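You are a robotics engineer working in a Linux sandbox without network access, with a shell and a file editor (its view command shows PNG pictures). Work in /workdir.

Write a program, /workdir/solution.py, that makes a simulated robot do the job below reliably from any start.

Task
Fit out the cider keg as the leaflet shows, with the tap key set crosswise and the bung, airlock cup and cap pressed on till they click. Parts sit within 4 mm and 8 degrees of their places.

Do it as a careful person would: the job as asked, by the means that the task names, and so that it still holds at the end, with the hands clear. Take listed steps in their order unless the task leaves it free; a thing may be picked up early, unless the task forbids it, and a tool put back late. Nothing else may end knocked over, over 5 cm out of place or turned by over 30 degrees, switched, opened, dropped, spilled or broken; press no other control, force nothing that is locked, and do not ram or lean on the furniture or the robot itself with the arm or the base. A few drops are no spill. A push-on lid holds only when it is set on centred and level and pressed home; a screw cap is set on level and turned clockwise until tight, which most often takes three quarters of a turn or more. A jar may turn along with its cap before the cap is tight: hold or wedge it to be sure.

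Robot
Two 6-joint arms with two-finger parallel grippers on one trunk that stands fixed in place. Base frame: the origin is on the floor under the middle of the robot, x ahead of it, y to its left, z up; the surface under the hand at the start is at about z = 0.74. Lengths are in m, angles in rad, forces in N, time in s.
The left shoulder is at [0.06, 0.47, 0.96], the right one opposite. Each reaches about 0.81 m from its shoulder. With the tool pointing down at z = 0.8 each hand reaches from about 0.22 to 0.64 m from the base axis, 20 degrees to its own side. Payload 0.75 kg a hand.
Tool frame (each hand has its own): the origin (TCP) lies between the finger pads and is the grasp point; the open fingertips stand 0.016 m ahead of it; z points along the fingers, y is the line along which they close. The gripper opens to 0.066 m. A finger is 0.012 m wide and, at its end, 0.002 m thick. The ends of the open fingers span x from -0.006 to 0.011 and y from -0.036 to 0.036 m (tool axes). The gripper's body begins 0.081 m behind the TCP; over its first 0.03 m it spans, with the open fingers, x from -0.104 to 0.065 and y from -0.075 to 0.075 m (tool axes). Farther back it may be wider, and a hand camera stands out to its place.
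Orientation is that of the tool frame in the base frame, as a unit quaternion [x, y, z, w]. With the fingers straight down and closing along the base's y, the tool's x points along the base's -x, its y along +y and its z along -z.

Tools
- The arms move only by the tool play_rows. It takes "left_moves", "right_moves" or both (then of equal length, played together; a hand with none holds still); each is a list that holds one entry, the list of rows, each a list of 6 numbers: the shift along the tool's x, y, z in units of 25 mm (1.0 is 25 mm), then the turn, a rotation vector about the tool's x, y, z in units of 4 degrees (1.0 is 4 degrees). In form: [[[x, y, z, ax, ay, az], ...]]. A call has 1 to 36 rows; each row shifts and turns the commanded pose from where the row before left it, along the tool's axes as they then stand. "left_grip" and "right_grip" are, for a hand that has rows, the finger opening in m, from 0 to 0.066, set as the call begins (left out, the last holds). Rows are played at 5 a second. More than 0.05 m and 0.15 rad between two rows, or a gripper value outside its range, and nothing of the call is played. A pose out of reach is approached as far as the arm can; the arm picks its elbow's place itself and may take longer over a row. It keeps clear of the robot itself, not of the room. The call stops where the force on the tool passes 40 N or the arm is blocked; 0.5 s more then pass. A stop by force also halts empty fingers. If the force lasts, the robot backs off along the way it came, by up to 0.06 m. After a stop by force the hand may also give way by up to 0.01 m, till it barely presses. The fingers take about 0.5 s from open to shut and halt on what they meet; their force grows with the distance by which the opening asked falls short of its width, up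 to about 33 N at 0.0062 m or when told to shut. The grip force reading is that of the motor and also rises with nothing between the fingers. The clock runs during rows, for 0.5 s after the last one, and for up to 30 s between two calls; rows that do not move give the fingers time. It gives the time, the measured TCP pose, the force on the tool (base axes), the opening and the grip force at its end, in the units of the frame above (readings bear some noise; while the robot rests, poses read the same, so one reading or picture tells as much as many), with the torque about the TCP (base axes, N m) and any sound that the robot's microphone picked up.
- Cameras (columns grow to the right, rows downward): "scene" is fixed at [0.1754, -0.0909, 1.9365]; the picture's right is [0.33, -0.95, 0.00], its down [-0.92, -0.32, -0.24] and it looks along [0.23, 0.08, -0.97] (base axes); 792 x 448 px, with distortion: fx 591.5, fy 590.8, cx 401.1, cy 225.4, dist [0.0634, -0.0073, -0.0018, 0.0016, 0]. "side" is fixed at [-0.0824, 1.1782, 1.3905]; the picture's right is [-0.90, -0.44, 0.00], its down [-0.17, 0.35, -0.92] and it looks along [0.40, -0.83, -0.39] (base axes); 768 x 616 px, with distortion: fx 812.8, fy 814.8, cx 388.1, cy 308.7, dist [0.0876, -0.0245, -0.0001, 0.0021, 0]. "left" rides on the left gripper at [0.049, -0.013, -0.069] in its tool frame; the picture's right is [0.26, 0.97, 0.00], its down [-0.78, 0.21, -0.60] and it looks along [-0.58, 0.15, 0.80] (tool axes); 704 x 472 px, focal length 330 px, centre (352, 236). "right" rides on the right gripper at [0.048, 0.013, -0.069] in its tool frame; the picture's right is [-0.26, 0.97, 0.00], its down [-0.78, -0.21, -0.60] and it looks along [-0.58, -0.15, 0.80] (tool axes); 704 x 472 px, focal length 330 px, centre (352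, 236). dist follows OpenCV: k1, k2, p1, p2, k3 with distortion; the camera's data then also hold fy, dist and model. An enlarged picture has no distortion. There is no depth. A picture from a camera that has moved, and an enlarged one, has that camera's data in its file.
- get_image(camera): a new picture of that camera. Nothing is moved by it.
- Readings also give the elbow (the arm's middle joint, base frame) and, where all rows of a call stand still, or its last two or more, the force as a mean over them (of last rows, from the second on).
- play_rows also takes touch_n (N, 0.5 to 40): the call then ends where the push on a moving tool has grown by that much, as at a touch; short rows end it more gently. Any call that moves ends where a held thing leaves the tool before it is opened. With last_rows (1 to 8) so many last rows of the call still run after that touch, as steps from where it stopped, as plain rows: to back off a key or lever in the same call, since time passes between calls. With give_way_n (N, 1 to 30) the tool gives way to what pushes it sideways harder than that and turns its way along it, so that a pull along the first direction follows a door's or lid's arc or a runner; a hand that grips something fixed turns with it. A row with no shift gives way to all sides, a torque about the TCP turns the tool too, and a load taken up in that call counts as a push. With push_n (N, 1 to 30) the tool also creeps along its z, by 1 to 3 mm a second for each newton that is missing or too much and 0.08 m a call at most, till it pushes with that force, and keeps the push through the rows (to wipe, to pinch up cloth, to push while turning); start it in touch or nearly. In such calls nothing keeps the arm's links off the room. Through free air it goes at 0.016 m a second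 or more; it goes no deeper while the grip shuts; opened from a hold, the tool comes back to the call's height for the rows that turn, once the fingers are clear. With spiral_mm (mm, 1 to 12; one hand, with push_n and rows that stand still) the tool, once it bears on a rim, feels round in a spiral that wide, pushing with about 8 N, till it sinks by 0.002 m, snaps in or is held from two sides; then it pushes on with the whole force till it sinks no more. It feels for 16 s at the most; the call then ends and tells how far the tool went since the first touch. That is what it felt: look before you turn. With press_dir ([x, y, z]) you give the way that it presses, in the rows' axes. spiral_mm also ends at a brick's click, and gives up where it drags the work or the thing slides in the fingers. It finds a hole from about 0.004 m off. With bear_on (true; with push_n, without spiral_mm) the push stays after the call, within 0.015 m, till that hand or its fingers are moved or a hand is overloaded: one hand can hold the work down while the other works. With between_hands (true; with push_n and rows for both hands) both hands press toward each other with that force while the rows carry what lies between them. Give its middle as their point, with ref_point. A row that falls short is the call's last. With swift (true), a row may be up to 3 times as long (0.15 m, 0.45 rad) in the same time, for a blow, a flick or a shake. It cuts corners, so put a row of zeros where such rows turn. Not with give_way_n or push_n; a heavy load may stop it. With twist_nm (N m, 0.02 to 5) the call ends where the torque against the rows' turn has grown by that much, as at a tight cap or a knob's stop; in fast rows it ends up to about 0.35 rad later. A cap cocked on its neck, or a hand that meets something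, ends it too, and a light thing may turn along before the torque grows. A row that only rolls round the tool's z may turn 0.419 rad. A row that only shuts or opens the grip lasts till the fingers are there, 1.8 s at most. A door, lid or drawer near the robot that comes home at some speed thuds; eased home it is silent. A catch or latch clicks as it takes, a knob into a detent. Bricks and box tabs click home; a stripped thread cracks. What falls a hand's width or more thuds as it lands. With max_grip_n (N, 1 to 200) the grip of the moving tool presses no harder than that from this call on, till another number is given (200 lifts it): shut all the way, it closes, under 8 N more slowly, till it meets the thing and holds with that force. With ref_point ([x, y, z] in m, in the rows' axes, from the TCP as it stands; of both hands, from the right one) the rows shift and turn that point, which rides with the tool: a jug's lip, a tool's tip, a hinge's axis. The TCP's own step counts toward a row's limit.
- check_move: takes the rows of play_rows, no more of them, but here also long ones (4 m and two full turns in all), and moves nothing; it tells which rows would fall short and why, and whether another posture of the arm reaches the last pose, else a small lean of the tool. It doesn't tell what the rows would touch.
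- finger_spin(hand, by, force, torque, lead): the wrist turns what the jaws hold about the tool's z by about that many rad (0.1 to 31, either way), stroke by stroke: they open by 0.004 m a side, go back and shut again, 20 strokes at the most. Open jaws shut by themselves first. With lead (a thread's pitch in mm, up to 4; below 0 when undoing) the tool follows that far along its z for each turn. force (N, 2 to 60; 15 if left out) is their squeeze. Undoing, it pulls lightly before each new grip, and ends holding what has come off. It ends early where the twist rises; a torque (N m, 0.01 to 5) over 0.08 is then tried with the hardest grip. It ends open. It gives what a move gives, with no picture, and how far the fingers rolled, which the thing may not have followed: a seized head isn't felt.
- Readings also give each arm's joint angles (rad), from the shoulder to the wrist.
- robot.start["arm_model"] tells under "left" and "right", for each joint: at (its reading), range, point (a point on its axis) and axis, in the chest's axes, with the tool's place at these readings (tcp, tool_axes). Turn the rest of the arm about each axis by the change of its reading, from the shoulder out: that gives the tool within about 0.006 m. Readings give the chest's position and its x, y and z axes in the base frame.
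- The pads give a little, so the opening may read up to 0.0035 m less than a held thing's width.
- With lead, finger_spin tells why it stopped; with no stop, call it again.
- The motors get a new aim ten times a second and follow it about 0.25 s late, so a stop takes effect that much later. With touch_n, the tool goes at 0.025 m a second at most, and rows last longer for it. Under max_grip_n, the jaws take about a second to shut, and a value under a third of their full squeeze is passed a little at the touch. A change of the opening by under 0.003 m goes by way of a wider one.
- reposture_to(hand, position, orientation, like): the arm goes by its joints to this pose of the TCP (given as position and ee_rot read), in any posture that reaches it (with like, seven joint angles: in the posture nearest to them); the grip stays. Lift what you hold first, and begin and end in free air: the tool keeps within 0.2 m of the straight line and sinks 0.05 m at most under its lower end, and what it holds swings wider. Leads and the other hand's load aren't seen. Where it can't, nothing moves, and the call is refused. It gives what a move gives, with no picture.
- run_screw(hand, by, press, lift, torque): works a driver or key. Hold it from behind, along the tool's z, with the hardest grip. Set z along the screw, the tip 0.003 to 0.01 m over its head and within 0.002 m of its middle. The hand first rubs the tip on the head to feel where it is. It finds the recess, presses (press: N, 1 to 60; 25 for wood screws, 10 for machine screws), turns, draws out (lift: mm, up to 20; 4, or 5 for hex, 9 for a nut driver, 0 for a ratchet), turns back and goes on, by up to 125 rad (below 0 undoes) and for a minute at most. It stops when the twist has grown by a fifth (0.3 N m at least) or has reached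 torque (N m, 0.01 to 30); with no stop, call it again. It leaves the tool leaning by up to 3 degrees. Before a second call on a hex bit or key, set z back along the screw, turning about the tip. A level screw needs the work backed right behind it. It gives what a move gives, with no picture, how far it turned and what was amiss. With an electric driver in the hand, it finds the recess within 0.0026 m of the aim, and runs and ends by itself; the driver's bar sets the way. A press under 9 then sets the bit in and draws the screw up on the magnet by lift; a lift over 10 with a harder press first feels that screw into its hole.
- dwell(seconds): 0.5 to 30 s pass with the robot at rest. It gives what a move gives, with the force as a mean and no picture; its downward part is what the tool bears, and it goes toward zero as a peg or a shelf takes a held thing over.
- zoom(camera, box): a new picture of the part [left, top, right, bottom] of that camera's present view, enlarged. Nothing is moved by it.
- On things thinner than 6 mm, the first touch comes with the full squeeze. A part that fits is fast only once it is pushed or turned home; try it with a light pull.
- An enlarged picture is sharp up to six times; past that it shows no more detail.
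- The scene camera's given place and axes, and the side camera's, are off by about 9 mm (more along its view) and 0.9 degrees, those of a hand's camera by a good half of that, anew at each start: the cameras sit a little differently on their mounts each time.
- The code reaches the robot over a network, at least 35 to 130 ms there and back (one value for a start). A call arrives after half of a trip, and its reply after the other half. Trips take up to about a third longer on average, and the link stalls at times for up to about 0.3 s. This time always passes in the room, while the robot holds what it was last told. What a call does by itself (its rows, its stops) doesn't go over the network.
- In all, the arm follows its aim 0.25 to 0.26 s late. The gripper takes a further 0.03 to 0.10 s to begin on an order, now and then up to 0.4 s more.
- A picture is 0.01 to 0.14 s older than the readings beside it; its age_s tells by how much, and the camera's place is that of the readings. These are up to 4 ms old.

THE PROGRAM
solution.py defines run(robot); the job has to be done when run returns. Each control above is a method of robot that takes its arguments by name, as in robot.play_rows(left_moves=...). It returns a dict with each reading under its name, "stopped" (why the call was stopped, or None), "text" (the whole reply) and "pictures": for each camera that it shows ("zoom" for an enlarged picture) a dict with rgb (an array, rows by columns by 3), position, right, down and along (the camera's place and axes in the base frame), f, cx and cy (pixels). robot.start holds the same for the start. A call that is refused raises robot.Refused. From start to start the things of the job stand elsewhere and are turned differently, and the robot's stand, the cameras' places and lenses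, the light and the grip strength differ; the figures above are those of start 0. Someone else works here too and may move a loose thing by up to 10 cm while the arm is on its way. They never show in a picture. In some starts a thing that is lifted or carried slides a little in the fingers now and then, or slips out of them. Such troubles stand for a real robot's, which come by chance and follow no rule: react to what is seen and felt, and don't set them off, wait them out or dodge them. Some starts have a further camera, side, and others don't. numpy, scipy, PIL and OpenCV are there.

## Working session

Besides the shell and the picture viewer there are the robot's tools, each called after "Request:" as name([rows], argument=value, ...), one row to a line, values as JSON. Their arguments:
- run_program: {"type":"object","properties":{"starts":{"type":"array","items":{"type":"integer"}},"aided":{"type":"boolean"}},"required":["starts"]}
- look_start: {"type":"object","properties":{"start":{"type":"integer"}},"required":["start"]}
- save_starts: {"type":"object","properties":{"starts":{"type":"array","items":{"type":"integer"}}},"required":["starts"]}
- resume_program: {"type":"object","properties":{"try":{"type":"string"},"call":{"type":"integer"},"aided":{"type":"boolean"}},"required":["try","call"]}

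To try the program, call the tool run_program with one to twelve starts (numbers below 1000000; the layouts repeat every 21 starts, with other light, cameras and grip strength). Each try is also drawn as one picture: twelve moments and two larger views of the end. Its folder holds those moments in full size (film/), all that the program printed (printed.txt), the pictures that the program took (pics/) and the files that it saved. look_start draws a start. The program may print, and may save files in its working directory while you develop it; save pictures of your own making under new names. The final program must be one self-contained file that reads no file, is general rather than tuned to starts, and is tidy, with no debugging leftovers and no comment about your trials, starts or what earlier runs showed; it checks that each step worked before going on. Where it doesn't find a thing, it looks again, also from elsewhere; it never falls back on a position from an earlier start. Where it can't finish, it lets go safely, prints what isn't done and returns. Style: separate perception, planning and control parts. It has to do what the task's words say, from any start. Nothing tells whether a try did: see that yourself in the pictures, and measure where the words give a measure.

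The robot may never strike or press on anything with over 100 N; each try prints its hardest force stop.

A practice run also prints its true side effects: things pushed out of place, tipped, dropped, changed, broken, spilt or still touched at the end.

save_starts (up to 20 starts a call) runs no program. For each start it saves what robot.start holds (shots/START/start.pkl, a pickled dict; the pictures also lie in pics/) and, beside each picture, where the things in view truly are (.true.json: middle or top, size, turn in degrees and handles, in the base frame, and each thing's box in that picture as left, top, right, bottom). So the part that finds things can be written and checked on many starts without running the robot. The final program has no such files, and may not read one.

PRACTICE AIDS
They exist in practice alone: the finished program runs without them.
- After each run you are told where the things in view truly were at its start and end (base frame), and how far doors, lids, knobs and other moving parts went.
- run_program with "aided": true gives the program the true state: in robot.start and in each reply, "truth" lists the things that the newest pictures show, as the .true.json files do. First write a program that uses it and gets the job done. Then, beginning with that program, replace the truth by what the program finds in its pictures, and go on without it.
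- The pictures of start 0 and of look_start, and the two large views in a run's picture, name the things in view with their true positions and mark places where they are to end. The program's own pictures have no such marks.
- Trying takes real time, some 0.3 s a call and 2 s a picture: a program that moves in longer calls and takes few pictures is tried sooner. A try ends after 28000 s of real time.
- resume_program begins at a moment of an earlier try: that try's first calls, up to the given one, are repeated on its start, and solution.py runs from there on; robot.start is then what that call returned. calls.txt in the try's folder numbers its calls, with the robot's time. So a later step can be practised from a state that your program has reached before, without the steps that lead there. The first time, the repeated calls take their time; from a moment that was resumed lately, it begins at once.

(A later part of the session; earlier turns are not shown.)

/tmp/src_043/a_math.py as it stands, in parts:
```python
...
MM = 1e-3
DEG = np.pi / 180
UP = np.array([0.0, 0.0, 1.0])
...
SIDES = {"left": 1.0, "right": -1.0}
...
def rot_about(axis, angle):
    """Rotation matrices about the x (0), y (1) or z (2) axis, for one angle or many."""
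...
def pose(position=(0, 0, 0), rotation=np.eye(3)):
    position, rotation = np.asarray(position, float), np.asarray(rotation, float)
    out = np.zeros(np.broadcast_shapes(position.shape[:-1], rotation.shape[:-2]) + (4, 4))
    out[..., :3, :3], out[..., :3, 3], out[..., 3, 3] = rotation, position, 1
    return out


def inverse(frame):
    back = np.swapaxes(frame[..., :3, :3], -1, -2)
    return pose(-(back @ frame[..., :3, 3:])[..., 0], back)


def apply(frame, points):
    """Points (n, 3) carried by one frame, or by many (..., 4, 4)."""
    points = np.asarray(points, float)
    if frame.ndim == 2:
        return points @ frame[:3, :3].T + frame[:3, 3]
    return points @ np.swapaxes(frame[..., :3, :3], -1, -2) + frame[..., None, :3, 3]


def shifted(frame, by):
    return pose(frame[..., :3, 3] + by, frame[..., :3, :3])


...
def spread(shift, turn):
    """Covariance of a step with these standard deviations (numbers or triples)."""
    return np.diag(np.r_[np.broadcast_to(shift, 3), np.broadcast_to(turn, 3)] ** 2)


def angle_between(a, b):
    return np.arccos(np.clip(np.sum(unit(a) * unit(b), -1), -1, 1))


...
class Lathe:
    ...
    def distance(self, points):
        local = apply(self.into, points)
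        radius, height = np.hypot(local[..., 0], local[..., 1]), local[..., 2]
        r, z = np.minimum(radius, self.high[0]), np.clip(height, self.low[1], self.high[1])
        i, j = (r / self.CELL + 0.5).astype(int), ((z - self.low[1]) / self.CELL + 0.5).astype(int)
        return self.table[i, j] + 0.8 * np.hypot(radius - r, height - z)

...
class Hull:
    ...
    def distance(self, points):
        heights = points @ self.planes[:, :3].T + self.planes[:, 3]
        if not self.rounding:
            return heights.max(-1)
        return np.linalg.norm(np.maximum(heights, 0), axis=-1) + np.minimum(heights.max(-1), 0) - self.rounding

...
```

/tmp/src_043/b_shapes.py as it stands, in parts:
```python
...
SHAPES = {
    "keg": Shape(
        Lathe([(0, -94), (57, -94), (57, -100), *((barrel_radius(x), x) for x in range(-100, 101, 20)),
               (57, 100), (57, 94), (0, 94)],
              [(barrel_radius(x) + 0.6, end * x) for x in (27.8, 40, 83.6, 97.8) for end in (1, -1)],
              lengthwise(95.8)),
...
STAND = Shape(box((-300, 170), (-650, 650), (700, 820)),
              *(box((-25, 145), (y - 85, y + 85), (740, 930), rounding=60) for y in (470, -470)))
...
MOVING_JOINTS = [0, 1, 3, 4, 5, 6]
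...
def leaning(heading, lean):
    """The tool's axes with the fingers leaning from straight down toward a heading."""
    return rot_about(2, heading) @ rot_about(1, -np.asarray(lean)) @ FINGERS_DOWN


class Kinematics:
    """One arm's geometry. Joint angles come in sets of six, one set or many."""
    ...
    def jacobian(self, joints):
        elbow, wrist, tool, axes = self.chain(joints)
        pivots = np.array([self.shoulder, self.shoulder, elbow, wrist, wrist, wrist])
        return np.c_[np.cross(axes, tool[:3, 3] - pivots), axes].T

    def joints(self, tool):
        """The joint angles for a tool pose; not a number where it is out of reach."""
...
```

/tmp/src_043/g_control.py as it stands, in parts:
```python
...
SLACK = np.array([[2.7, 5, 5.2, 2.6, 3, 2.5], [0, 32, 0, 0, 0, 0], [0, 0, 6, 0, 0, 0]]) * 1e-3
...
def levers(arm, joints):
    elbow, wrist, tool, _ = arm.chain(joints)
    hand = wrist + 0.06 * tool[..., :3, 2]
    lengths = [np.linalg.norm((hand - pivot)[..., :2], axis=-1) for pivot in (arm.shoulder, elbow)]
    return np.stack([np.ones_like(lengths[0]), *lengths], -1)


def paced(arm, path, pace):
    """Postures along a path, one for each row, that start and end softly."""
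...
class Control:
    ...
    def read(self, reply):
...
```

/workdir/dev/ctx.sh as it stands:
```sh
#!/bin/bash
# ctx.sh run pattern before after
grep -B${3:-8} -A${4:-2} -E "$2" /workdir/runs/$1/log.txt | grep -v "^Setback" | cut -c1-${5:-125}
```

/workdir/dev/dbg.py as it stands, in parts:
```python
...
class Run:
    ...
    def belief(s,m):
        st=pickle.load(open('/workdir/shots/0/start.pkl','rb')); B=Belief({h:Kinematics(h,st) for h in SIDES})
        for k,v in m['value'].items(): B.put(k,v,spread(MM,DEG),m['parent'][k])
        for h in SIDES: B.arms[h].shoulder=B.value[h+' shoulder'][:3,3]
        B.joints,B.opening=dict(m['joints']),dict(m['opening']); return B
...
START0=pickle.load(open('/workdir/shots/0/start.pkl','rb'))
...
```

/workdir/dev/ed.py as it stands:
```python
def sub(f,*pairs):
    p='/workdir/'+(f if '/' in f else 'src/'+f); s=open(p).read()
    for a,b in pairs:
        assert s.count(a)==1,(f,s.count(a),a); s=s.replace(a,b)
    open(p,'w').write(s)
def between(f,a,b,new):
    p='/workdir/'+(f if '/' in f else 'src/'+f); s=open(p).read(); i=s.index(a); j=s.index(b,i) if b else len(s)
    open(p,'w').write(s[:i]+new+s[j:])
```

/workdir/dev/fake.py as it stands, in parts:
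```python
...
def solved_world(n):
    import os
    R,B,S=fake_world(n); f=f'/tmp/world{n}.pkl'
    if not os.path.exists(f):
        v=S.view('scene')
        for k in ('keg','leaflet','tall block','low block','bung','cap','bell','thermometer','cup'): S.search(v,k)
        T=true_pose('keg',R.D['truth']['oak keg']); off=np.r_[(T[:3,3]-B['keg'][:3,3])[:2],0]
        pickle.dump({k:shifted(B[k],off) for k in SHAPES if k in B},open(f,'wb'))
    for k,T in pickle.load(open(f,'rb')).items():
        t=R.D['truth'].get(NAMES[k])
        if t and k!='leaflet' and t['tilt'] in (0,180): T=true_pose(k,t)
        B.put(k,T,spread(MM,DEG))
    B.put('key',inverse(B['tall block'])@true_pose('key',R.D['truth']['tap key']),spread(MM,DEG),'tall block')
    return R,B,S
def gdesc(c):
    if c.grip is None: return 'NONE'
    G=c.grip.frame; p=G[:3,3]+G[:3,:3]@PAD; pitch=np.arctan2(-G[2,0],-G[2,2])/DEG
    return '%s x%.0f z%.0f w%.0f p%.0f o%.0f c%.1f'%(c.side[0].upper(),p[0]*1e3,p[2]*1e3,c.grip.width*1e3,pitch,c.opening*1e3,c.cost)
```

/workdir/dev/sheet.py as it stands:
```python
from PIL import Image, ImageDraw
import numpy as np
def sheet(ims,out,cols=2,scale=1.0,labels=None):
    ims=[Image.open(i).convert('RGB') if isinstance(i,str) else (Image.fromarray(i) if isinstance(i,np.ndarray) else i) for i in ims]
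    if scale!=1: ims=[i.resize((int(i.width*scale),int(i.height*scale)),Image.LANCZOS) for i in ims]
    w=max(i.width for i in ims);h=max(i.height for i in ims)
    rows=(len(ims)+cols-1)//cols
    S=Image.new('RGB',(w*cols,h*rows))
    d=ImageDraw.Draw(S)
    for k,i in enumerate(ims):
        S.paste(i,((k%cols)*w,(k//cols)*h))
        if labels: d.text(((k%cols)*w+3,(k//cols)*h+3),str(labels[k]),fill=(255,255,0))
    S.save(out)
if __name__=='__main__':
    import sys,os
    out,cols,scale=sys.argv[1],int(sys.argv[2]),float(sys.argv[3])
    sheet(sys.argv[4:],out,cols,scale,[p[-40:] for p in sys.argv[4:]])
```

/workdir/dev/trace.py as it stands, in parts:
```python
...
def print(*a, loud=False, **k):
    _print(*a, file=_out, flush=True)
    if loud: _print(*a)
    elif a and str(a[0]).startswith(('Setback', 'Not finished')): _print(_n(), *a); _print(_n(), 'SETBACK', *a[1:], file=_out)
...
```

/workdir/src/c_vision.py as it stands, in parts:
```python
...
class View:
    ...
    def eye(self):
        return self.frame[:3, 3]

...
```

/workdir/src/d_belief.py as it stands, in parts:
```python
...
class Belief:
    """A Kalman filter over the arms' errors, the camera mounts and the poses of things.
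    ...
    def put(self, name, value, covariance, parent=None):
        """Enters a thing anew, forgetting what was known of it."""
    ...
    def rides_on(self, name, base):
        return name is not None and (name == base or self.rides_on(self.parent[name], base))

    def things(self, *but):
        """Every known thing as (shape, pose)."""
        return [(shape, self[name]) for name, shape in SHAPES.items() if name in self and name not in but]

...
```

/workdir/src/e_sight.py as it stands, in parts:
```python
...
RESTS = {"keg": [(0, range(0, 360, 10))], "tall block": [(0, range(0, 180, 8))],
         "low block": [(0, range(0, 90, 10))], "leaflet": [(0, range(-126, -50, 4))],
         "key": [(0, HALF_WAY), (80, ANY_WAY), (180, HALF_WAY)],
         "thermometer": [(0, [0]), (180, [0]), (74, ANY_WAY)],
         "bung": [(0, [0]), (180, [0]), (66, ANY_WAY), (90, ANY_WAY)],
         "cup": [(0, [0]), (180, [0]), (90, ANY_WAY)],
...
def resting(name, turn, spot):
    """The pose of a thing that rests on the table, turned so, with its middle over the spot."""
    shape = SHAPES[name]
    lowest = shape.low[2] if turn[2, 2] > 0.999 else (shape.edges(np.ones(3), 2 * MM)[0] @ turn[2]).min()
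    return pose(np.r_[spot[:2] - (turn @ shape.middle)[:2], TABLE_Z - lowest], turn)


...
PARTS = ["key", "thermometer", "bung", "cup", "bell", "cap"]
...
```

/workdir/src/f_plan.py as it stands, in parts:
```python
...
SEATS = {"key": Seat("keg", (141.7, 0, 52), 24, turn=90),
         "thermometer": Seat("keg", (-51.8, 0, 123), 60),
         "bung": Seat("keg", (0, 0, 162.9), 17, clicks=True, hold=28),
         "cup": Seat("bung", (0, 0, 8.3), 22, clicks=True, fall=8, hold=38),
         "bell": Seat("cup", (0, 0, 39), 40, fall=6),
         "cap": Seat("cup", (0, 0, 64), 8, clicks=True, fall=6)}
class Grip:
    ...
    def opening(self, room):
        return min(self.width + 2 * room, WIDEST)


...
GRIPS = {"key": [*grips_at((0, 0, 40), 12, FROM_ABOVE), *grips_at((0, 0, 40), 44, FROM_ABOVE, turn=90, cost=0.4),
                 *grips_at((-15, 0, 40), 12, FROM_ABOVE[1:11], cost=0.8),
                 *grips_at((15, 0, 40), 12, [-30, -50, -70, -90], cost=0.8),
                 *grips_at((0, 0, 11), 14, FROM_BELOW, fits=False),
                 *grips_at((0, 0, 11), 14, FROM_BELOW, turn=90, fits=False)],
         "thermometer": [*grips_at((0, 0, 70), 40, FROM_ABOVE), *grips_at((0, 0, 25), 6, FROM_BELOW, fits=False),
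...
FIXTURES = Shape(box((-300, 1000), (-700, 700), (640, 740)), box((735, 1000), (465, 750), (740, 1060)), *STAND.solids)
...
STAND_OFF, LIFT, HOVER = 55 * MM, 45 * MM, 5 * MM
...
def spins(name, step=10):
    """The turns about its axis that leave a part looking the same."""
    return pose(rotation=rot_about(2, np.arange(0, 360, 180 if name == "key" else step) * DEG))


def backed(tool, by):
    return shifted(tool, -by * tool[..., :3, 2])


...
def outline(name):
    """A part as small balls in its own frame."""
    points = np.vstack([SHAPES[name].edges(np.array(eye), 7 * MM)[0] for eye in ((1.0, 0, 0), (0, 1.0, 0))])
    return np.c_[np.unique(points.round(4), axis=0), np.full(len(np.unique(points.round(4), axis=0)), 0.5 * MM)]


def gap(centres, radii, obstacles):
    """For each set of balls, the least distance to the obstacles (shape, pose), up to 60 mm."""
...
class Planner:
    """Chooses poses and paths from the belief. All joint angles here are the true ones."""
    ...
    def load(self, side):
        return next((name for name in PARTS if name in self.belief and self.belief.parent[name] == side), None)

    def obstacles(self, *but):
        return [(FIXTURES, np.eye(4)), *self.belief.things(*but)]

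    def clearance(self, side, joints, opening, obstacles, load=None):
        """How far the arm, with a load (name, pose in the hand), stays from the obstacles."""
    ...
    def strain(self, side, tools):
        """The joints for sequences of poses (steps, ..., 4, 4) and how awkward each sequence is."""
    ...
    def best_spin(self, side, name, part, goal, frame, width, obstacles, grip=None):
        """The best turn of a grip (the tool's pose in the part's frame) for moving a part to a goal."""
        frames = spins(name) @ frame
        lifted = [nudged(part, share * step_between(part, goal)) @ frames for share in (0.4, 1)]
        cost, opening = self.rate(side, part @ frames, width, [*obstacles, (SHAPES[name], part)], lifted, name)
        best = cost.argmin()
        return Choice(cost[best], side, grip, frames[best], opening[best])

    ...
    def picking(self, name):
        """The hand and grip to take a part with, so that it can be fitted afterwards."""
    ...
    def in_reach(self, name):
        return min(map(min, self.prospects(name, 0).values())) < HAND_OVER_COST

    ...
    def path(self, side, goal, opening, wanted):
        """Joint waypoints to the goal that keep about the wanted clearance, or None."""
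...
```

```bash
cd /workdir; grep -n "SETBACK\|t=[0-9]* [A-Z]\|search .* thermo\|TEXT" runs/046_start64/log.txt | cut -c1-100 | head -24; sed -n '/GRASP thermo/,/#62 /p' runs/046_start85/log.txt | grep -v "see s/" | cut -c1-130 | head -32;  grep -n "search .* thermo" runs/046_start85/log.txt | cut -c1-90 | head -12
```

```text
1:#0 t=0 SURVEY
13:   #12 search scene thermometer [663.4 159.4 771.2] tilt 4
15:#13 t=9 CALIBRATE left
29:#25 t=45 CALIBRATE right
43:#37 t=78 SEARCH_BY_HAND
44:#37 t=78 FIT key
45:#37 t=78 PICK thermometer
47:#37 SETBACK the thermometer can't be taken
48:#37 t=78 GET_CLEAR
51:#39 t=83 SURVEY
60:   #49 search scene thermometer [661.0 155.3 771.5] tilt 3
62:#50 t=83 SEARCH_BY_HAND
63:#50 t=83 FIT key
64:#50 t=83 PICK thermometer
66:#50 SETBACK the thermometer can't be taken
67:#50 t=83 GET_CLEAR
70:#52 t=88 SURVEY
79:   #62 search scene thermometer False
81:#63 t=88 SEARCH_BY_HAND
83:   #65 search left thermometer False
86:   #68 search right thermometer False
89:   #71 search left thermometer False
92:   #75 search right thermometer [667.5 156.7 775.8] tilt 4
94:#76 t=124 FIT key
#37 t=76 GRASP thermometer L x0 z70 w40 p30 o62 c1.4
   #38 grip l 62 -> 62.0 F0
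   #39 move l 583mm short[2.1 -0.8 1.0][0.2 -0.5 -0.1] F[-11.6 5.6 0.6]
   #40 see l/thermometer 0.71 n81 d[0.6 -1.7 -0.8][-1.3 -0.2 -1.6] sd[2.0 2.8 3.6]
   #41 move l 56mm short[-0.2 0.4 -0.7][0.1 0.1 0.1] F[-14.4 5.8 0.1]
   #42 see l/thermometer 0.77 n81 d[-0.5 0.2 0.1][0.0 0.1 0.0] sd[0.8 0.7 0.7]
   #43 move l 35mm short[0.4 -1.2 -0.7][-0.2 0.2 -0.1] F[-16.6 7.0 1.5]
   #44 see l/thermometer 0.75 n90 d[-0.2 0.1 0.1][-0.1 -0.2 0.3] sd[0.6 0.6 0.6]
   #45 move l 20mm short[0.0 -0.1 -1.6][-0.3 0.2 0.3] F[-17.7 6.7 1.7]
   #46 grip l 0 -> 38.1 F34
   #47 TEXT stopped in row 7 (left hand): the held thing left the tool; the commanded pose is now the measured one
Setback: the left arm was stopped: stopped in row 7 (left hand): the held thing left the tool; the commanded pose is now the measu
#47 SETBACK the left arm was stopped: stopped in row 7 (left hand): the held thing left the tool; the commanded pose is now the me
#47 t=92 GET_CLEAR
   #48 grip l 9 -> 8.0 F0
   #49 grip r 66 -> 66.0 F0
#49 t=94 SURVEY
   #50 move l 655mm short[1.6 -2.2 -2.7][0.8 1.4 0.0] F[6.4 4.4 4.1]
   #60 search scene thermometer [570.3 89.6 777.6] tilt 180
#61 t=100 SEARCH_BY_HAND
#61 t=100 FIT key
#61 t=100 TURN_KEY
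   key_turning ('left', '[0.0 1.1 48.6]', '[0.0 0.0]', '45 c5.0')
   #62 grip l 66 -> 66.0 F0
13:   #12 search scene thermometer [654.1 149.5 777.0] tilt 3
72:   #60 search scene thermometer [570.3 89.6 777.6] tilt 180
186:   #142 search scene thermometer [570.8 90.0 777.4] tilt 180
205:   #155 search scene thermometer [570.4 90.0 776.9] tilt 179
224:   #168 search scene thermometer False
236:   #178 search left thermometer False
239:   #182 search right thermometer False
242:   #185 search left thermometer False
245:   #188 search right thermometer False
248:   #191 search left thermometer False
251:   #195 search right thermometer [571.2 90.0 779.3] tilt 180
269:   #208 search scene thermometer False
```

View /workdir/runs/046_start85/film.png

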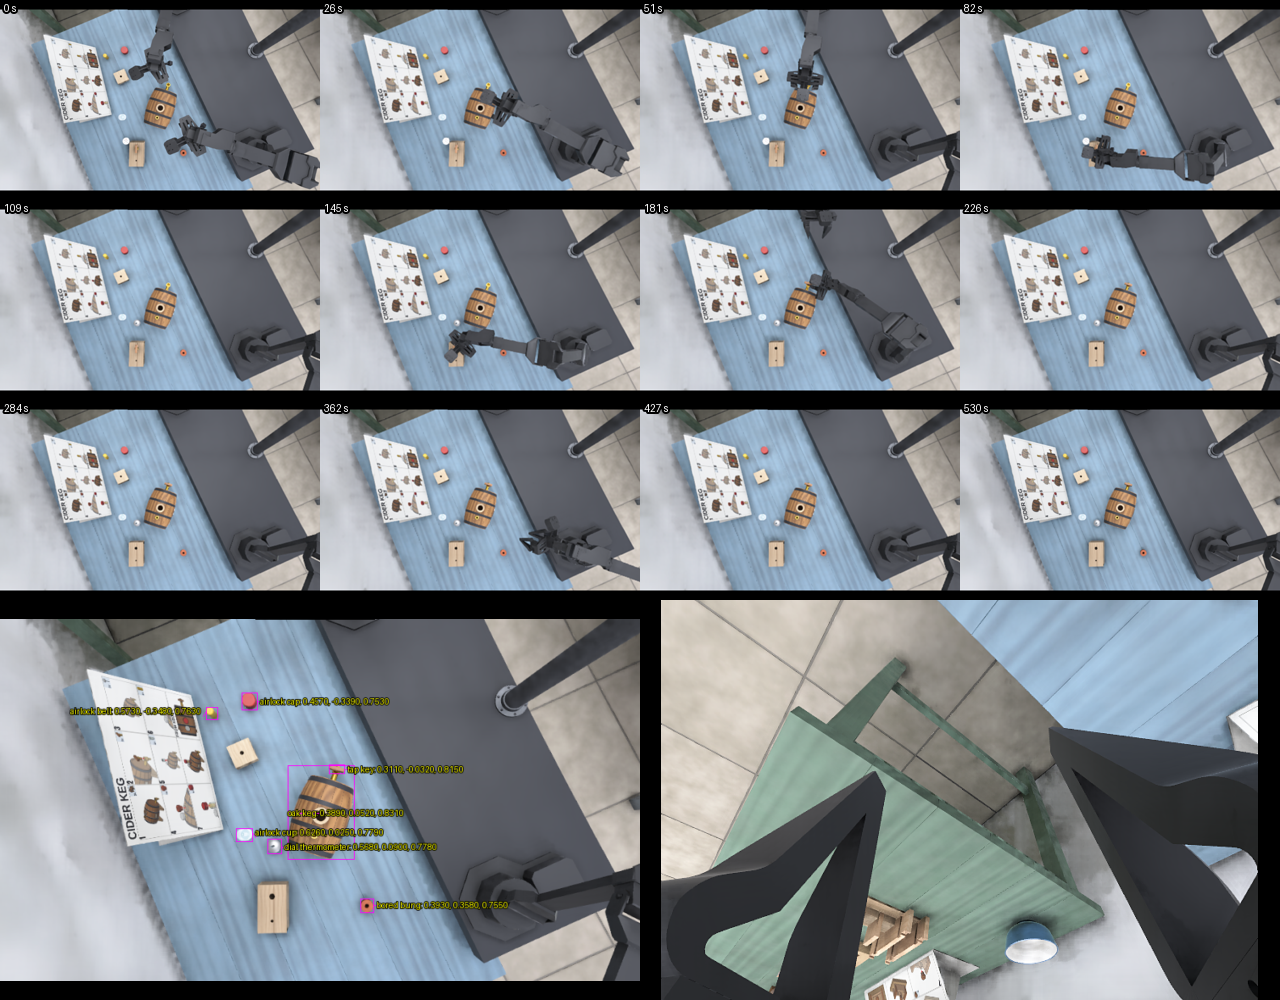

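```bash
cd /workdir; cat dev/sim.py dev/simall.sh
```

```text
exec(open('/workdir/dev/dbg.py').read()); exec(open('/workdir/dev/fake.py').read())
import traceback
class Ideal(Control):
    def __init__(s,job): s.job=job; s.belief=job.belief; s.snaps=s.pops=s.thuds=0; s.worst=1; s.n=0
    def follow(s,side,path,pace,free=True,**k):
        s.belief.joints[side]=path[-1]-s.belief.value[side]; s.n+=1
    def push(s,*a,**k): s.snaps+=SEATS[s.job._n].clicks
    def tap(s,*a): s.snaps+=1
    def relax(s,*a): pass
    def force(s,*a): return 0
    def grip(s,side,o,*a):
        s.belief.opening[side]=o if o>0 else (s.job._w if s.job._w else 0)-1.5*MM; return s.belief.opening[side]
class Blind(Sight):
    def __init__(s,B): s.belief=B
    def view(s,*a): return None
    def measure(s,*a): return True
    def check(s,*a): return True
    def measure_fingers(s,*a): return True
    def confirm(s,*a): return []
    def track(s,*a): return True
    def unsure(s,*a): return False
def simulate(n,tweak=None):
    R,B,S=solved_world(n); J=Job.__new__(Job); J.belief=B; J.planner=Planner(B); J.sight=Blind(B); J.control=Ideal(J); J.held=None; J.shoved=np.eye(4); J.taken=set(); J.doubted=set(); J.clicked=set(); J._w=0.0015; J.__dict__.update(getattr(Job,'_sim',{}))
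    if tweak: tweak(B)
    row=[]; g=J.grasp
    def grasp(name,c): J._w=c.grip.width; J._n=name; row.append(name[:3]+' '+gdesc(c)); return g(name,c)
    w=J.watch
    def watch(side,name,*a):
        t=time.time(); out=w(side,name,*a); v=B[side+' camera'][:3,3]-B[name][:3,3]
        row.append('W%d d%.0f e%.0f %.0fs'%(out,np.linalg.norm(v)*1e3,np.arcsin(unit(v)[2])/DEG,time.time()-t)); return out
    J.watch=watch
    co=J.close_on; J.survey=lambda: None; B.drop=lambda n: None
    for meth in ('shoving','key_turning'):
        def wrapped(*a,old=getattr(J.planner,meth),meth=meth):
            c=old(*a)
            if c.side: row.append('%s %s %s %.0f c%.1f'%(meth.upper(),c.side[0],(c.move[:2,3]*1e3).round(0),heading_of(c.move)/DEG,c.cost))
            return c
        setattr(J.planner,meth,wrapped)
    def close_on(name,c,look): J._w=c.grip.width; co(name,c,look); J._w=0.0015
    J.close_on=close_on; J.grasp=grasp; t=time.time()
    try:
        for side in SIDES: J.calibrate(side)
        for name in PARTS:
            try: J.fit(name)
            except Setback as e:
                row.append('!!'+str(e)); J.held=None; B.put(name,SEATS[name].frame,SEATED,SEATS[name].base)
                for side in SIDES: B.joints[side]=B.arms[side].joints(pose((0.25,0.62*SIDES[side],1.08),leaning(0.6*SIDES[side],0)))
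        J.press('bung'); J.press('cup')
        for side in SIDES: J.park(side)
    except Exception as e: row.append(traceback.format_exc()[-400:])
    print(n,'%.0fs'%(time.time()-t),' | '.join(row),flush=True); return J
if __name__=='__main__':
    for n in eval(sys.argv[1]): simulate(n)
cd /workdir; (python dev/sim.py "[n for n in ${1:-range(21)}][0::2]" > /tmp/a.txt 2>&1 & python dev/sim.py "[n for n in ${1:-range(21)}][1::2]" > /tmp/b.txt 2>&1; wait); cat /tmp/a.txt /tmp/b.txt | sort -n | sed 's/ o[0-9]* / /g; s/ x0 / /g' | cut -c1-${2:-330}
```

```bash
cd /workdir; cat dev/fake.py; cat > dev/cover.py <<'EOF'
# coverage of Planner.picking for displaced / fallen parts
exec(open('/workdir/dev/dbg.py').read()); exec(open('/workdir/dev/fake.py').read())
import os
def world(n):
    f=f'/tmp/world{n}.pkl'
    if not os.path.exists(f):
        R,B,S=solved_world(n); pickle.dump((B.value,B.parent),open(f,'wb'))
    val,par=pickle.load(open(f,'rb')); B=Belief({h:Kinematics(h,START0) for h in SIDES})
    for k,v in val.items():
        if k not in SIDES and 'shoulder' not in k: B.put(k,v,spread(MM,DEG),par[k])
    for h in SIDES: B.joints[h]=B.arms[h].joints(pose((0.25,0.62*SIDES[h],1.08),leaning(0.6*SIDES[h],0))); B.opening[h]=0.066
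    return B
def cases(n,per):
    B=world(n); rng=np.random.default_rng(n)
    for name in PARTS:
        home=B[name]; spot=apply(home,SHAPES[name].middle); keep=(B.value[name],B.parent[name])
        for kind in ('moved','fell','keg')*per:
            if kind=='moved' and name=='key': continue
            for _ in range(100):
                a=rng.uniform(0,7); r=rng.uniform(0.04,0.1) if kind!='keg' else rng.uniform(0.08,0.2)
                c=(spot if kind!='keg' else B['keg'][:3,3])+r*np.array([np.cos(a),np.sin(a),0])
                tilts=[t for t,_ in RESTS[name] if not (t==0 and name in('key','thermometer','cup')) and not (t==180 and name=='key')]
                tilt=int(round(angle_between(home[:3,2],UP)/DEG)) if kind=='moved' else rng.choice(tilts)
                T=resting(name,rot_about(2,rng.uniform(0,7))@rot_about(0,tilt*DEG),c)
                pts=apply(T,outline(name)[:,:3])
                if gap(pts,0,B.things(name)+[(STAND,np.eye(4))])>(15 if kind=='moved' else 2)*MM and c[0]<0.75: break
            B.put(name,T,spread(MM,DEG)); yield B,name,kind,tilt,c
        B.put(name,SEATS[name].frame,spread(MM,DEG),SEATS[name].base)
def judge(B,name):
    P=Planner(B)
    if not P.in_reach(name): return None
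    return P.picking(name).cost
if __name__=='__main__':
    out=[]
    for n in eval(sys.argv[1]):
        for B,name,kind,tilt,c in cases(n,1):
            t=time.time(); cost=judge(B,name); out.append((n,name,kind,tilt,c,cost,time.time()-t,dict(B.value),dict(B.parent)))
    pickle.dump(out,open(sys.argv[2],'wb'))
EOF
cat > dev/cover_sum.py <<'EOF'
import pickle,numpy as np,collections
out=pickle.load(open('/tmp/ca.pkl','rb'))+pickle.load(open('/tmp/cb.pkl','rb'))
t=collections.defaultdict(lambda:[0,0])
for n,name,kind,tilt,c,cost,dt,*_ in out:
    if cost is None: continue
    k=(name,'moved' if kind=='moved' else int(tilt)); t[k][1]+=1; t[k][0]+=np.isfinite(cost)
print(' | '.join('%s %s %d/%d'%(*k,*v) for k,v in sorted(t.items(),key=str)),'time',np.mean([o[6] for o in out]).round(1),np.max([o[6] for o in out]).round(1))
EOF
export OMP_NUM_THREADS=1 OPENBLAS_NUM_THREADS=1; time (timeout 560 python dev/cover.py "range(0,21,2)" /tmp/ca.pkl & timeout 560 python dev/cover.py "range(1,21,2)" /tmp/cb.pkl; wait) 2>&1 | tail -5; python dev/cover_sum.py
```

```text
class FakeScene:
    def __init__(s,n):
        s.D=scene_data(n); s.start=pickle.load(open(f'/workdir/shots/{n}/start.pkl','rb')); o=s.D['out']
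        s.src=sorted([o['one'],*o['tiles'],*[v for k,v in o.items() if k not in('one','tiles','full')]],key=lambda p:p['f']); s.n=0
    def zoom(s,camera,box):
        s.n+=1; one=s.src[0]; H,W=one['rgb'].shape[:2]; m=W/(box[2]-box[0])
        p=dict(one,f=one['f']*m,cx=(one['cx']-box[0])*m,cy=(one['cy']-box[1])*m); out=np.zeros((H,W,3),np.float32); v=View.of(p)
        pts=v.eye+v.rays(np.indices((W,H)).T)
        for q in s.src:
            w=View.of(q); u=w.project(pts); ok=w.contains(u,-1); out[ok]=w.sample(u)[ok]
        p['rgb']=out.astype(np.uint8); return dict(pictures=dict(zoom=p))
def fake_world(n):
    R=FakeScene(n); arms={h:Kinematics(h,R.start) for h in SIDES}; B=Belief(arms)
    for h in SIDES: B.joints[h]=np.array(R.start[h+'_joint angles'])[MOVING_JOINTS]; B.opening[h]=0.066
    S=Sight(R,B)
    for h in SIDES: B.joints[h]=np.array(R.D['r'][h+'_joint angles'])[MOVING_JOINTS]
    return R,B,S
def solved_world(n):
    import os
    R,B,S=fake_world(n); f=f'/tmp/world{n}.pkl'
    if not os.path.exists(f):
        v=S.view('scene')
        for k in ('keg','leaflet','tall block','low block','bung','cap','bell','thermometer','cup'): S.search(v,k)
        T=true_pose('keg',R.D['truth']['oak keg']); off=np.r_[(T[:3,3]-B['keg'][:3,3])[:2],0]
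        pickle.dump({k:shifted(B[k],off) for k in SHAPES if k in B},open(f,'wb'))
    for k,T in pickle.load(open(f,'rb')).items():
        t=R.D['truth'].get(NAMES[k])
        if t and k!='leaflet' and t['tilt'] in (0,180): T=true_pose(k,t)
        B.put(k,T,spread(MM,DEG))
    B.put('key',inverse(B['tall block'])@true_pose('key',R.D['truth']['tap key']),spread(MM,DEG),'tall block')
    return R,B,S
def gdesc(c):
    if c.grip is None: return 'NONE'
    G=c.grip.frame; p=G[:3,3]+G[:3,:3]@PAD; pitch=np.arctan2(-G[2,0],-G[2,2])/DEG
    return '%s x%.0f z%.0f w%.0f p%.0f o%.0f c%.1f'%(c.side[0].upper(),p[0]*1e3,p[2]*1e3,c.grip.width*1e3,pitch,c.opening*1e3,c.cost)
    B=world(n); rng=np.random.default_rng(n)
  File "/workdir/dev/cover.py", line 8, in world
    val,par=pickle.load(open(f,'rb')); B=Belief({h:Kinematics(h,START0) for h in SIDES})
    ^^^^^^^
ValueError: too many values to unpack (expected 2)
real	0m0.504s
user	0m0.778s
sys	0m0.091s
Traceback (most recent call last):
  File "/workdir/dev/cover_sum.py", line 2, in <module>
    out=pickle.load(open('/tmp/ca.pkl','rb'))+pickle.load(open('/tmp/cb.pkl','rb'))
                    ~~~~^^^^^^^^^^^^^^^^^^^^
FileNotFoundError: [Errno 2] No such file or directory: '/tmp/ca.pkl'
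```

```bash
cd /workdir; python3 - <<'EOF'
exec(open('/workdir/dev/ed.py').read())
between('dev/cover.py',"    f=f'/tmp/world{n}.pkl'","    for h in SIDES: B.joints","    B=solved_world(n)[1]\n")
EOF
export OMP_NUM_THREADS=1 OPENBLAS_NUM_THREADS=1; time (timeout 570 python dev/cover.py "range(0,21,2)" /tmp/ca.pkl & timeout 570 python dev/cover.py "range(1,21,2)" /tmp/cb.pkl; wait) 2>&1 | tail -5; python dev/cover_sum.py
```

```text
bell moved 20/21 | bell 0 10/15 | bell 180 7/10 | bell 90 11/17 | bung moved 21/21 | bung 0 6/9 | bung 180 5/7 | bung 66 5/10 | bung 90 13/16 | cap moved 21/21 | cap 0 15/15 | cap 180 18/22 | cap 90 2/5 | cup moved 21/21 | cup 180 19/22 | cup 90 16/20 | key 80 5/36 | thermometer moved 21/21 | thermometer 180 17/18 | thermometer 74 21/24 time 0.7 4.1
real	2m5.711s
user	3m52.950s
sys	0m0.510s
```

```bash
cd /workdir; cat > /tmp/a.py <<'EOF'
exec(open('/workdir/dev/cover.py').read().split("if __name__")[0])
out=pickle.load(open('/tmp/ca.pkl','rb'))+pickle.load(open('/tmp/cb.pkl','rb'))
B=world(0); import collections; t=collections.defaultdict(list)
for n,name,kind,tilt,c,cost,dt,val,par in out:
    if cost is None or np.isfinite(cost): continue
    B.value,B.parent=val,par; P=Planner(B); part=B[name]; over=shifted(part,LIFT*UP)
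    def can(obs): return any(np.isfinite(P.best_spin(s,name,part,over,g.frame,g.width,obs,g).cost) for s in SIDES for g in GRIPS[name])
    pts=apply(part,outline(name)[:,:3]); kg=gap(pts,0,[(SHAPES['keg'],B['keg'])])/MM
    if can(P.obstacles(name)): why='handover'
    elif can(P.obstacles(name,*[k for k in SHAPES if B.rides_on(k,'keg')] if False else [k for k in SHAPES if k in B and B.rides_on(k,'keg')])): why='keg%.0f'%kg
    elif can([(FIXTURES,np.eye(4))]): why='things'
    else: why='alone(%.2f,%.2f)'%tuple(c[:2])
    t[name,int(tilt)].append(why)
for k,v in sorted(t.items()): print(k,' '.join(sorted(v))[:260])
EOF
python /tmp/a.py
```

```text
('bell', 0) keg11 keg31 keg52 keg6 keg6 keg60
('bell', 90) alone(0.66,-0.05) keg11 keg20 keg49 keg60 keg60
('bell', 180) alone(0.68,0.04) keg34 keg4
('bung', 0) keg12 keg19 keg3
('bung', 66) alone(0.71,0.05) keg30 keg60 keg9 things
('bung', 90) alone(0.71,0.03) keg12 keg41
('bung', 180) keg4 keg60
('cap', 90) keg30 keg31 keg8
('cap', 180) alone(0.67,0.03) alone(0.70,0.01) keg19 keg20
('cup', 90) keg4 keg9 things things
('cup', 180) alone(0.69,0.06) alone(0.71,0.06) things
('key', 80) alone(0.52,0.06) alone(0.59,0.17) alone(0.60,0.16) alone(0.60,0.16) alone(0.67,-0.02) alone(0.67,0.11) alone(0.67,0.18) alone(0.69,0.28) alone(0.70,-0.00) alone(0.70,0.05) alone(0.70,0.08) alone(0.70,0.19) alone(0.72,0.16) alone(0.73,0.03) alone(0.74,-0.15) ke
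('thermometer', 74) alone(0.64,-0.02) alone(0.74,0.18) keg12
('thermometer', 180) alone(0.71,0.06)
```

```bash
cd /workdir; dev/ctx.sh 043_start71 "SETBACK the cap is not" 6 0 110; dev/ctx.sh 043_start71 "SETBACK the cup is not" 12 0 110; echo ---74; dev/ctx.sh 043_start74 "SETBACK" 7 0 110; echo ---78; dev/ctx.sh 043_start78 "SETBACK" 7 0 110
```

```text
#391 t=573 PICK cap
#391 t=573 GRASP cap R x0 z17 w42 p40 o64 c0.9
   #392 grip r 64 -> 63.6 F0
   #393 move r 467mm short[0.4 -2.0 1.5][-0.1 -0.3 0.1] F[1.4 1.1 4.1]
   #394 see r/cap 0.45 n144 d[0.5 -0.3 0.4][-0.0 -0.1 0.2] sd[0.7 0.8 1.8]
#394 SETBACK the cap is not where it was
--
   #407 grip r 64 -> 63.6 F0
   #408 move r 469mm short[3.2 0.4 -0.1][-0.3 -0.1 -0.3] F[0.5 2.2 4.0]
   #409 see r/cap 0.63 n144 d[0.4 -0.3 1.0][-1.0 -2.6 7.2] sd[0.8 1.1 3.6]
   #410 move r 56mm short[-0.7 -2.8 0.5][0.2 -0.1 0.1] F[0.1 2.3 3.3]
   #411 see r/cap 0.02 n140 d[-0.2 -0.1 -0.2][-0.1 -0.0 0.3] sd[0.6 0.6 0.6]
#411 SETBACK the cap is not where it was
   #277 see r/keg 0.00 n0 d[0.0 0.0 0.0][0.0 0.0 0.0] sd[1.0 1.0 0.8]
   #277 see r/bung 0.00 n0 d[0.0 0.0 0.0][0.0 0.0 0.0] sd[0.9 0.9 0.8]
   #277 see r/cup 0.58 n165 d[0.0 0.1 0.1][0.1 -0.2 -0.0] sd[2.7 2.6 2.0]
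      cup in seat: [0.6 -0.8 76.8] tilt [-0.1 -0.1] sd [0.8 0.8 0.8]
   #278 move r 35mm short[1.0 0.9 -0.6][0.0 0.1 -0.1] F[13.2 13.0 3.3]
   #279 see r/keg 0.40 n13 d[-0.0 -0.2 -0.2][0.0 0.0 -0.1] sd[1.0 1.0 0.8]
   #279 see r/bung 0.17 n9 d[-0.3 0.1 -0.1][-0.0 0.0 0.0] sd[0.8 0.8 0.8]
   #279 see r/cup 0.36 n146 d[0.5 0.4 -0.2][0.5 -0.7 -0.0] sd[2.7 2.6 2.0]
   #280 see r/cup 0.38 n153 d[0.3 0.4 -0.2][0.5 -0.4 -0.0] sd[2.7 2.6 2.0]
   #280 see r/cup 0.38 n153 d[0.4 0.4 -0.2][0.5 -0.6 -0.0] sd[5.1 4.9 3.6]
   #280 see r/cup 0.38 n154 d[0.4 0.4 -0.2][0.5 -0.7 -0.0] sd[9.9 9.7 7.0]
#280 SETBACK the cup is not where it was
---74
   #243 see s/low block 0.88 n99 d[0.0 -0.0 -0.2][-0.0 0.0 0.0] sd[0.4 0.4 0.8]
   #244 see s/key 0.88 n73 d[0.3 0.2 0.0][-0.0 -0.0 -0.0] sd[0.6 0.6 0.8]
   #245 see s/cap 0.93 n130 d[-0.0 -0.0 -0.0][-0.0 -0.0 0.0] sd[0.7 0.6 2.7]
   #246 see s/bell 0.91 n82 d[-0.0 0.0 0.1][-0.0 0.0 0.0] sd[0.6 0.9 3.9]
   #247 see s/thermometer 0.52 n55 d[-1.3 2.9 1.1][0.3 0.3 0.6] sd[0.9 1.2 1.1]
   #248 see s/cup 0.71 n103 d[-0.0 0.0 -0.3][-0.0 0.0 -0.1] sd[0.5 0.5 3.1]
#248 SETBACK a part is no longer in its place
--
#394 t=603 GRASP cap R x0 z17 w42 p40 o64 c1.0
   #395 grip r 64 -> 64.1 F0
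   #396 move r 370mm short[-2.1 2.9 -0.9][-0.0 -0.1 0.3] F[1.6 0.3 2.9]
   #397 see r/cap 0.88 n139 d[0.4 0.2 0.6][0.7 0.0 1.1] sd[0.9 0.7 2.1]
   #398 move r 58mm short[0.6 -0.2 0.3][0.0 0.3 -0.1] F[2.8 -0.7 3.6]
   #399 see r/cap 0.03 n136 d[0.1 0.1 0.2][0.0 -0.0 0.0] sd[0.5 0.5 0.6]
#399 SETBACK the cap is not where it was
---78
#192 t=309 GRASP bung L x0 z30 w36 p50 o58 c1.9
   #193 grip l 58 -> 58.0 F0
   #194 move l 580mm short[-1.7 0.6 1.1][0.1 0.1 -0.4] F[-4.0 6.4 3.4]
   #195 see l/bung 0.93 n116 d[0.1 -0.8 -0.4][0.1 -0.4 0.4] sd[1.0 1.0 2.3]
   #196 move l 53mm short[0.1 -1.9 1.1][0.2 -0.3 0.2] F[-6.3 6.8 5.0]
   #197 see l/bung 0.04 n118 d[-0.0 -0.0 -0.1][0.0 -0.0 -0.0] sd[0.6 0.5 0.6]
#197 SETBACK the bung is not where it was
--
      bung in seat: [-1.9 -1.1 29.6] tilt [0.8 0.5] sd [0.4 0.4 0.3]
#233 t=368 ENTER left bung
   #234 move l 9mm short[1.8 0.1 0.7][-0.4 -0.5 0.4] F[5.0 -3.3 2.7]
   #235 move l 2mm short[-0.1 -0.2 6.4][0.1 -0.2 -0.4] F[15.0 -10.5 -0.7]
   #236 move l 6mm short[-0.1 -1.2 -2.4][0.1 0.1 0.2] F[0.2 -0.1 -5.7]
   #237 move l 3mm short[0.1 1.8 -7.4][0.6 0.5 -0.1] F[-6.1 5.5 -0.4]
#237 SETBACK the left hand is held up
--
   #258 see l/bung 0.86 n79 d[0.0 -0.0 0.0][-0.1 -0.1 -0.0] sd[0.8 2.5 2.0]
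      bung in seat: [-1.5 -0.4 34.9] tilt [0.1 0.1] sd [0.4 0.5 0.4]
   #259 move l 3mm short[-1.7 0.7 -2.8][0.3 0.6 0.0] F[4.7 -3.1 3.8]
   #260 move l 3mm short[1.2 -1.3 9.5][-0.5 -1.0 -0.2] F[13.4 -11.1 -1.0]
   #261 move l 10mm short[0.3 -0.9 -1.3][-0.1 0.0 -0.0] F[-0.1 0.5 -5.5]
   #262 move l 2mm short[-0.5 0.8 -5.0][0.5 0.7 0.3] F[-14.6 10.6 -1.3]
#262 SETBACK the left hand is held up
```

```bash
cd /workdir; cat > /tmp/a.py <<'EOF'
exec(open('/workdir/dev/dbg.py').read())
import os
np.set_printoptions(precision=2,suppress=True,linewidth=200)
def data(R,side):
    A=Kinematics(side,START0); out=[]
    ms=[m for m in R.T['moves'] if m['side']==side]
    for m in ms:
        last=expected=m['q0']; lead=m['aim0']-last; P=paced(A,m['path'],m['pace']); S=levers(A,P)@SLACK
        for j,s in zip(P,S):
            lead=np.clip(lead+8*(j-last),-s,s); aim=j+lead; last=j; expected=np.clip(expected,aim-s,aim+s)
        r=R.T['calls'][m['call']-1][2]; r0=[c[2] for c in R.T['calls'][:m['call']-1] if side+'_moment' in c[2]]
        tau=lambda r:A.jacobian(np.array(r[side+'_joint angles'])[MOVING_JOINTS]).T@np.r_[r[side+'_contact_force'],r[side+'_moment']]
        if m['free'] and r0: out.append(dict(sur=m['q']-expected,l0=m['aim0']-m['q0'],l1=aim-expected,s=s,size=np.abs(m['path'][-1]-m['path'][0]).max(),moved=expected-m['q0'],tau=tau(r),tau0=tau(r0[-1]),dq=m['q']-m['q0']))
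    return out
if __name__=='__main__':
  for d in sorted(glob.glob('/workdir/runs/04[356]_start*')):
    R=Run(d.split('/')[-1]); line=d[-11:]
    for side in SIDES:
        D=[x for x in data(R,side) if x['size']<0.35]; k=[];sd=[]
        for j in range(6):
            E=[x for x in D if abs(x['moved'][j])>1e-3]
            X=np.array([x['l1'][j]-x['l0'][j] for x in E]); Y=np.array([x['sur'][j] for x in E])
            b=X@Y/(X@X) if len(E)>3 else np.nan; k.append(1-b); sd.append(np.std(Y-b*X)*1e3)
        line+=' | %s n%d k%s sd%s'%(side[0],len(D),np.array(k)[:3],np.array(sd)[:3].round(1))
    print(line)
EOF
python /tmp/a.py 2>&1 | grep -v Warn
```

```text
  ret = _var(a, axis=axis, dtype=dtype, out=out, ddof=ddof,
  arrmean = um.true_divide(arrmean, div, out=arrmean,
  ret = ret.dtype.type(ret / rcount)
043_start63 | l n36 k[1.02 0.95 1.21] sd[1.9 2.9 4.3] | r n40 k[0.96 0.96 1.01] sd[1.2 3.4 5.1]
043_start65 | l n17 k[0.61 1.08 0.65] sd[2.  3.1 4. ] | r n58 k[0.83 0.96 1.16] sd[1.8 2.6 5. ]
043_start67 | l n22 k[0.67 1.03 1.09] sd[1.9 2.8 4.7] | r n70 k[0.77 1.02 1.1 ] sd[1.7 3.  5. ]
043_start68 | l n65 k[0.85 0.99 1.  ] sd[1.8 3.2 6.1] | r n48 k[1.01 1.01 0.87] sd[2.2 2.7 5. ]
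043_start69 | l n35 k[0.58 1.12 0.87] sd[2.2 3.  6.3] | r n83 k[0.74 1.   0.97] sd[2.3 3.3 5.7]
043_start71 | l n36 k[0.77 0.94 0.98] sd[1.9 3.3 6.1] | r n82 k[0.8  0.98 0.87] sd[2.6 4.5 7.5]
043_start72 | l n82 k[0.99 1.03 1.07] sd[1.7 2.6 4.8] | r n17 k[1.06 1.1  0.85] sd[1.8 1.5 3.5]
043_start74 | l n28 k[0.73 0.93 1.35] sd[ 1.9  3.9 11.4] | r n70 k[0.98 0.97 0.7 ] sd[1.7 4.  7.1]
043_start76 | l n11 k[0.9  1.06 1.  ] sd[0.9 1.9 7.2] | r n1 k[nan nan nan] sd[nan nan nan]
043_start78 | l n54 k[0.78 1.01 1.01] sd[1.7 4.3 7.1] | r n61 k[0.84 1.   1.18] sd[1.6 2.6 5.9]
043_start80 | l n16 k[0.75 1.02 1.03] sd[1.6 2.4 4.3] | r n75 k[0.92 1.09 1.2 ] sd[1.2 3.  6.3]
043_start82 | l n42 k[0.99 0.95 0.9 ] sd[1.8 5.  5.9] | r n59 k[1.1  1.04 1.06] sd[1.6 2.6 5.8]
045_start43 | l n12 k[0.51 1.17 0.87] sd[2.6 2.5 3.9] | r n14 k[1.16 0.99 1.01] sd[1.2 2.8 4.2]
045_start76 | l n16 k[1.15 0.94 1.05] sd[1.  3.4 6. ] | r n81 k[0.71 0.97 0.92] sd[1.7 3.1 5.7]
046_start38 | l n20 k[1.   0.95 1.28] sd[1.2 3.7 4.9] | r n76 k[0.98 1.02 1.12] sd[1.4 2.9 5.9]
046_start39 | l n42 k[1.   1.   1.04] sd[1.4 3.5 3.7] | r n54 k[1.02 1.   1.09] sd[1.4 3.9 6.6]
046_start43 | l n41 k[1.06 1.02 1.27] sd[1.6 3.7 6.3] | r n62 k[0.91 1.01 0.74] sd[1.9 3.1 5.7]
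046_start60 | l n43 k[0.96 1.02 0.85] sd[2.  2.6 4. ] | r n51 k[0.95 0.97 1.05] sd[1.5 3.2 5.4]
046_start64 | l n60 k[0.81 1.   1.12] sd[2.3 3.4 6.1] | r n47 k[0.73 1.06 1.14] sd[2.  4.1 7.4]
046_start85 | l n17 k[0.86 1.05 0.99] sd[1.6 2.6 4.3] | r n0 k[nan nan nan] sd[nan nan nan]
```

```bash
cd /workdir; cat > /tmp/b.py <<'EOF'
exec(open('/tmp/a.py').read().split("if __name__")[0])
D=[]
for d in sorted(glob.glob('/workdir/runs/04[356]_start*')):
    R=Run(d.split('/')[-1])
    for side in SIDES:
        for x in data(R,side): x['run']=d[-11:]+side[0]; D.append(x)
pickle.dump(D,open('/tmp/D.pkl','wb'))
for j in range(6):
    E=[x for x in D if abs(x['dq'][j])>0.01 and abs(abs(x['l1'][j])-x['s'][j])<1e-6]
    t=np.array([x['tau'][j]*np.sign(x['l1'][j]) for x in E]); s=np.array([x['s'][j] for x in E]); sg=np.array([np.sign(x['l1'][j]) for x in E])
    c=np.linalg.lstsq(np.c_[s,sg],t,rcond=None)[0]
    E2=[x for x in D if x['size']<0.1 and abs(x['moved'][j])>1e-3]
    Y=np.array([x['sur'][j] for x in E2]); X=np.array([[x['tau0'][j],x['l0'][j],x['l1'][j],1] for x in E2]); b=np.linalg.lstsq(X,Y,rcond=None)[0]
    print(j,'K %.0f bias %.2f sd %.2f Nm |'%(c[0],c[1],np.std(t-np.c_[s,sg]@c)),len(E2),'sd %.2f -> %.2f'%(Y.std()*1e3,(Y-X@b).std()*1e3),'1/K %.0f l0 %.2f l1 %.2f'%(1/b[0],b[1],b[2]))
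EOF
python /tmp/b.py
```

```text
0 K 13 bias 0.09 sd 0.80 Nm | 676 sd 1.70 -> 1.62 1/K 17874 l0 -0.07 l1 0.19
1 K -12 bias 0.23 sd 1.24 Nm | 697 sd 3.19 -> 3.17 1/K -10011 l0 -0.00 l1 0.02
2 K -361 bias 0.19 sd 1.16 Nm | 958 sd 5.65 -> 5.53 1/K -1888 l0 -0.12 l1 0.08
3 K -24 bias -0.03 sd 0.34 Nm | 895 sd 4.56 -> 4.51 1/K 9670 l0 -0.01 l1 0.28
4 K -55 bias -0.03 sd 1.95 Nm | 965 sd 5.07 -> 5.04 1/K 4720 l0 0.02 l1 0.16
5 K -0 bias -0.00 sd 0.03 Nm | 915 sd 5.09 -> 5.01 1/K -171 l0 0.06 l1 0.30
```

```bash
cd /workdir; grep -n "SETBACK\|t=[0-9]* [A-Z]\|see ./thermo\|thermometer in seat" runs/043_start74/log.txt | sed -n '/ENTER.*thermo/,/FIT cup/p' | cut -c1-110 | tail -22; grep -h "see s/thermometer" runs/04[356]*/log.txt | awk '{print $4}' | sort -n | awk '{a[int($1*10)]++} END {for (k in a) printf "%s:%d ", k, a[k]; print ""}'
```

```text
278:#202 t=339 GRASP bung L x0 z30 w36 p30 o58 c0.5
291:#214 t=357 INSERT bung o58 c0.3
305:#221 t=369 WATCH right bung
313:#224 t=374 ENTER left bung
334:#236 t=388 SURVEY
344:   #247 see s/thermometer 0.52 n55 d[-1.3 2.9 1.1][0.3 0.3 0.6] sd[0.9 1.2 1.1]
347:#248 SETBACK a part is no longer in its place
348:#248 t=399 GET_CLEAR
351:#250 t=404 SURVEY
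359:   #259 see s/thermometer 0.50 n54 d[-0.7 0.5 0.1][0.2 0.3 -0.6] sd[0.8 0.8 1.0]
360:#259 t=404 INSPECT thermometer
361:#259 t=404 WATCH left thermometer
365:   #262 see l/thermometer 0.66 n67 d[-2.6 0.3 0.1][0.7 2.2 0.0] sd[1.9 1.9 4.0]
366:   #262 see l/thermometer 0.66 n67 d[-2.6 0.2 0.1][0.6 2.2 0.0] sd[1.9 1.9 4.0]
369:#264 t=417 SEARCH_BY_HAND
370:#264 t=417 SURVEY
378:   #273 see s/thermometer 0.50 n54 d[-1.6 1.7 0.5][0.3 0.1 -0.2] sd[1.0 1.0 1.0]
379:#273 t=417 INSPECT thermometer
380:#273 t=417 WATCH left thermometer
384:   #276 see l/thermometer 0.65 n66 d[1.0 0.9 -0.7][1.0 0.0 0.1] sd[1.9 1.9 4.0]
385:   #276 see l/thermometer 0.65 n66 d[1.1 0.9 -0.7][1.0 0.0 0.1] sd[1.9 1.9 4.0]
388:#278 t=432 FIT cup
0:35 1:8 4:8 5:11 6:23 7:48 8:35 9:5 
```

```bash
cd /workdir; cat > /tmp/a.py <<'EOF'
exec(open('/workdir/dev/dbg.py').read()); exec(open('/workdir/dev/fake.py').read())
R=Run('046_start64'); m=[m for m in R.T['meas'] if m['call']<=37][-1]; B=R.belief(m); P=Planner(B)
T=B['thermometer']; print(T[:3,3],B['tall block'][:3,3],B['key'][:3,3], SHAPES['tall block'].distance(apply(inverse(B['tall block'])@T,outline('thermometer')[:,:3])).min())
for dz in (0,3,6):
    B.value['thermometer']=shifted(T,dz*MM*UP); part=B['thermometer']; line=''
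    for g in GRIPS['thermometer'][:8]:
        tools=part@spins('thermometer')@g.frame; joints,cost=P.strain('left',np.stack([backed(tools,STAND_OFF),tools,shifted(tools,LIFT*UP)])); ok=np.isfinite(cost)
        if ok.any():
            c={n:P.clearance('left',joints[1,ok],0.049,[(SHAPES[n],B[n])])/MM for n in ('key','tall block','thermometer')}; i=np.argmax(np.minimum(c['key'],c['tall block']))
            line+=' n%d k%.0f b%.1f t%.1f |'%(ok.sum(),c['key'][i],c['tall block'][i],c['thermometer'][i])
    print(dz,gdesc(P.picking('thermometer')),line)
EOF
python /tmp/a.py
```

```text
[0.66 0.15 0.73] [0.64 0.25 0.74] [0.62 0.22 0.79] 0.0022253069038137216
0 NONE  n8 k-1 b-0.6 t4.5 | n10 k-5 b-2.6 t4.5 | n8 k-6 b-10.0 t4.5 | n8 k-5 b-11.1 t4.5 | n8 k-4 b-12.3 t4.5 | n8 k-0 b-12.3 t4.7 |
3 L x0 z70 w40 p30 o62 c2.1  n7 k1 b2.4 t4.5 | n10 k-4 b0.4 t4.5 | n8 k-8 b-7.7 t4.5 | n8 k-5 b-9.6 t4.5 | n8 k-4 b-9.7 t4.5 | n8 k-5 b-10.4 t4.7 |
6 L x0 z70 w40 p30 o62 c1.6  n7 k4 b3.4 t4.5 | n10 k-2 b3.1 t4.5 | n8 k-5 b-5.1 t4.5 | n8 k-5 b-6.7 t4.5 | n8 k-4 b-7.5 t4.5 | n8 k-3 b-8.4 t4.7 |
```

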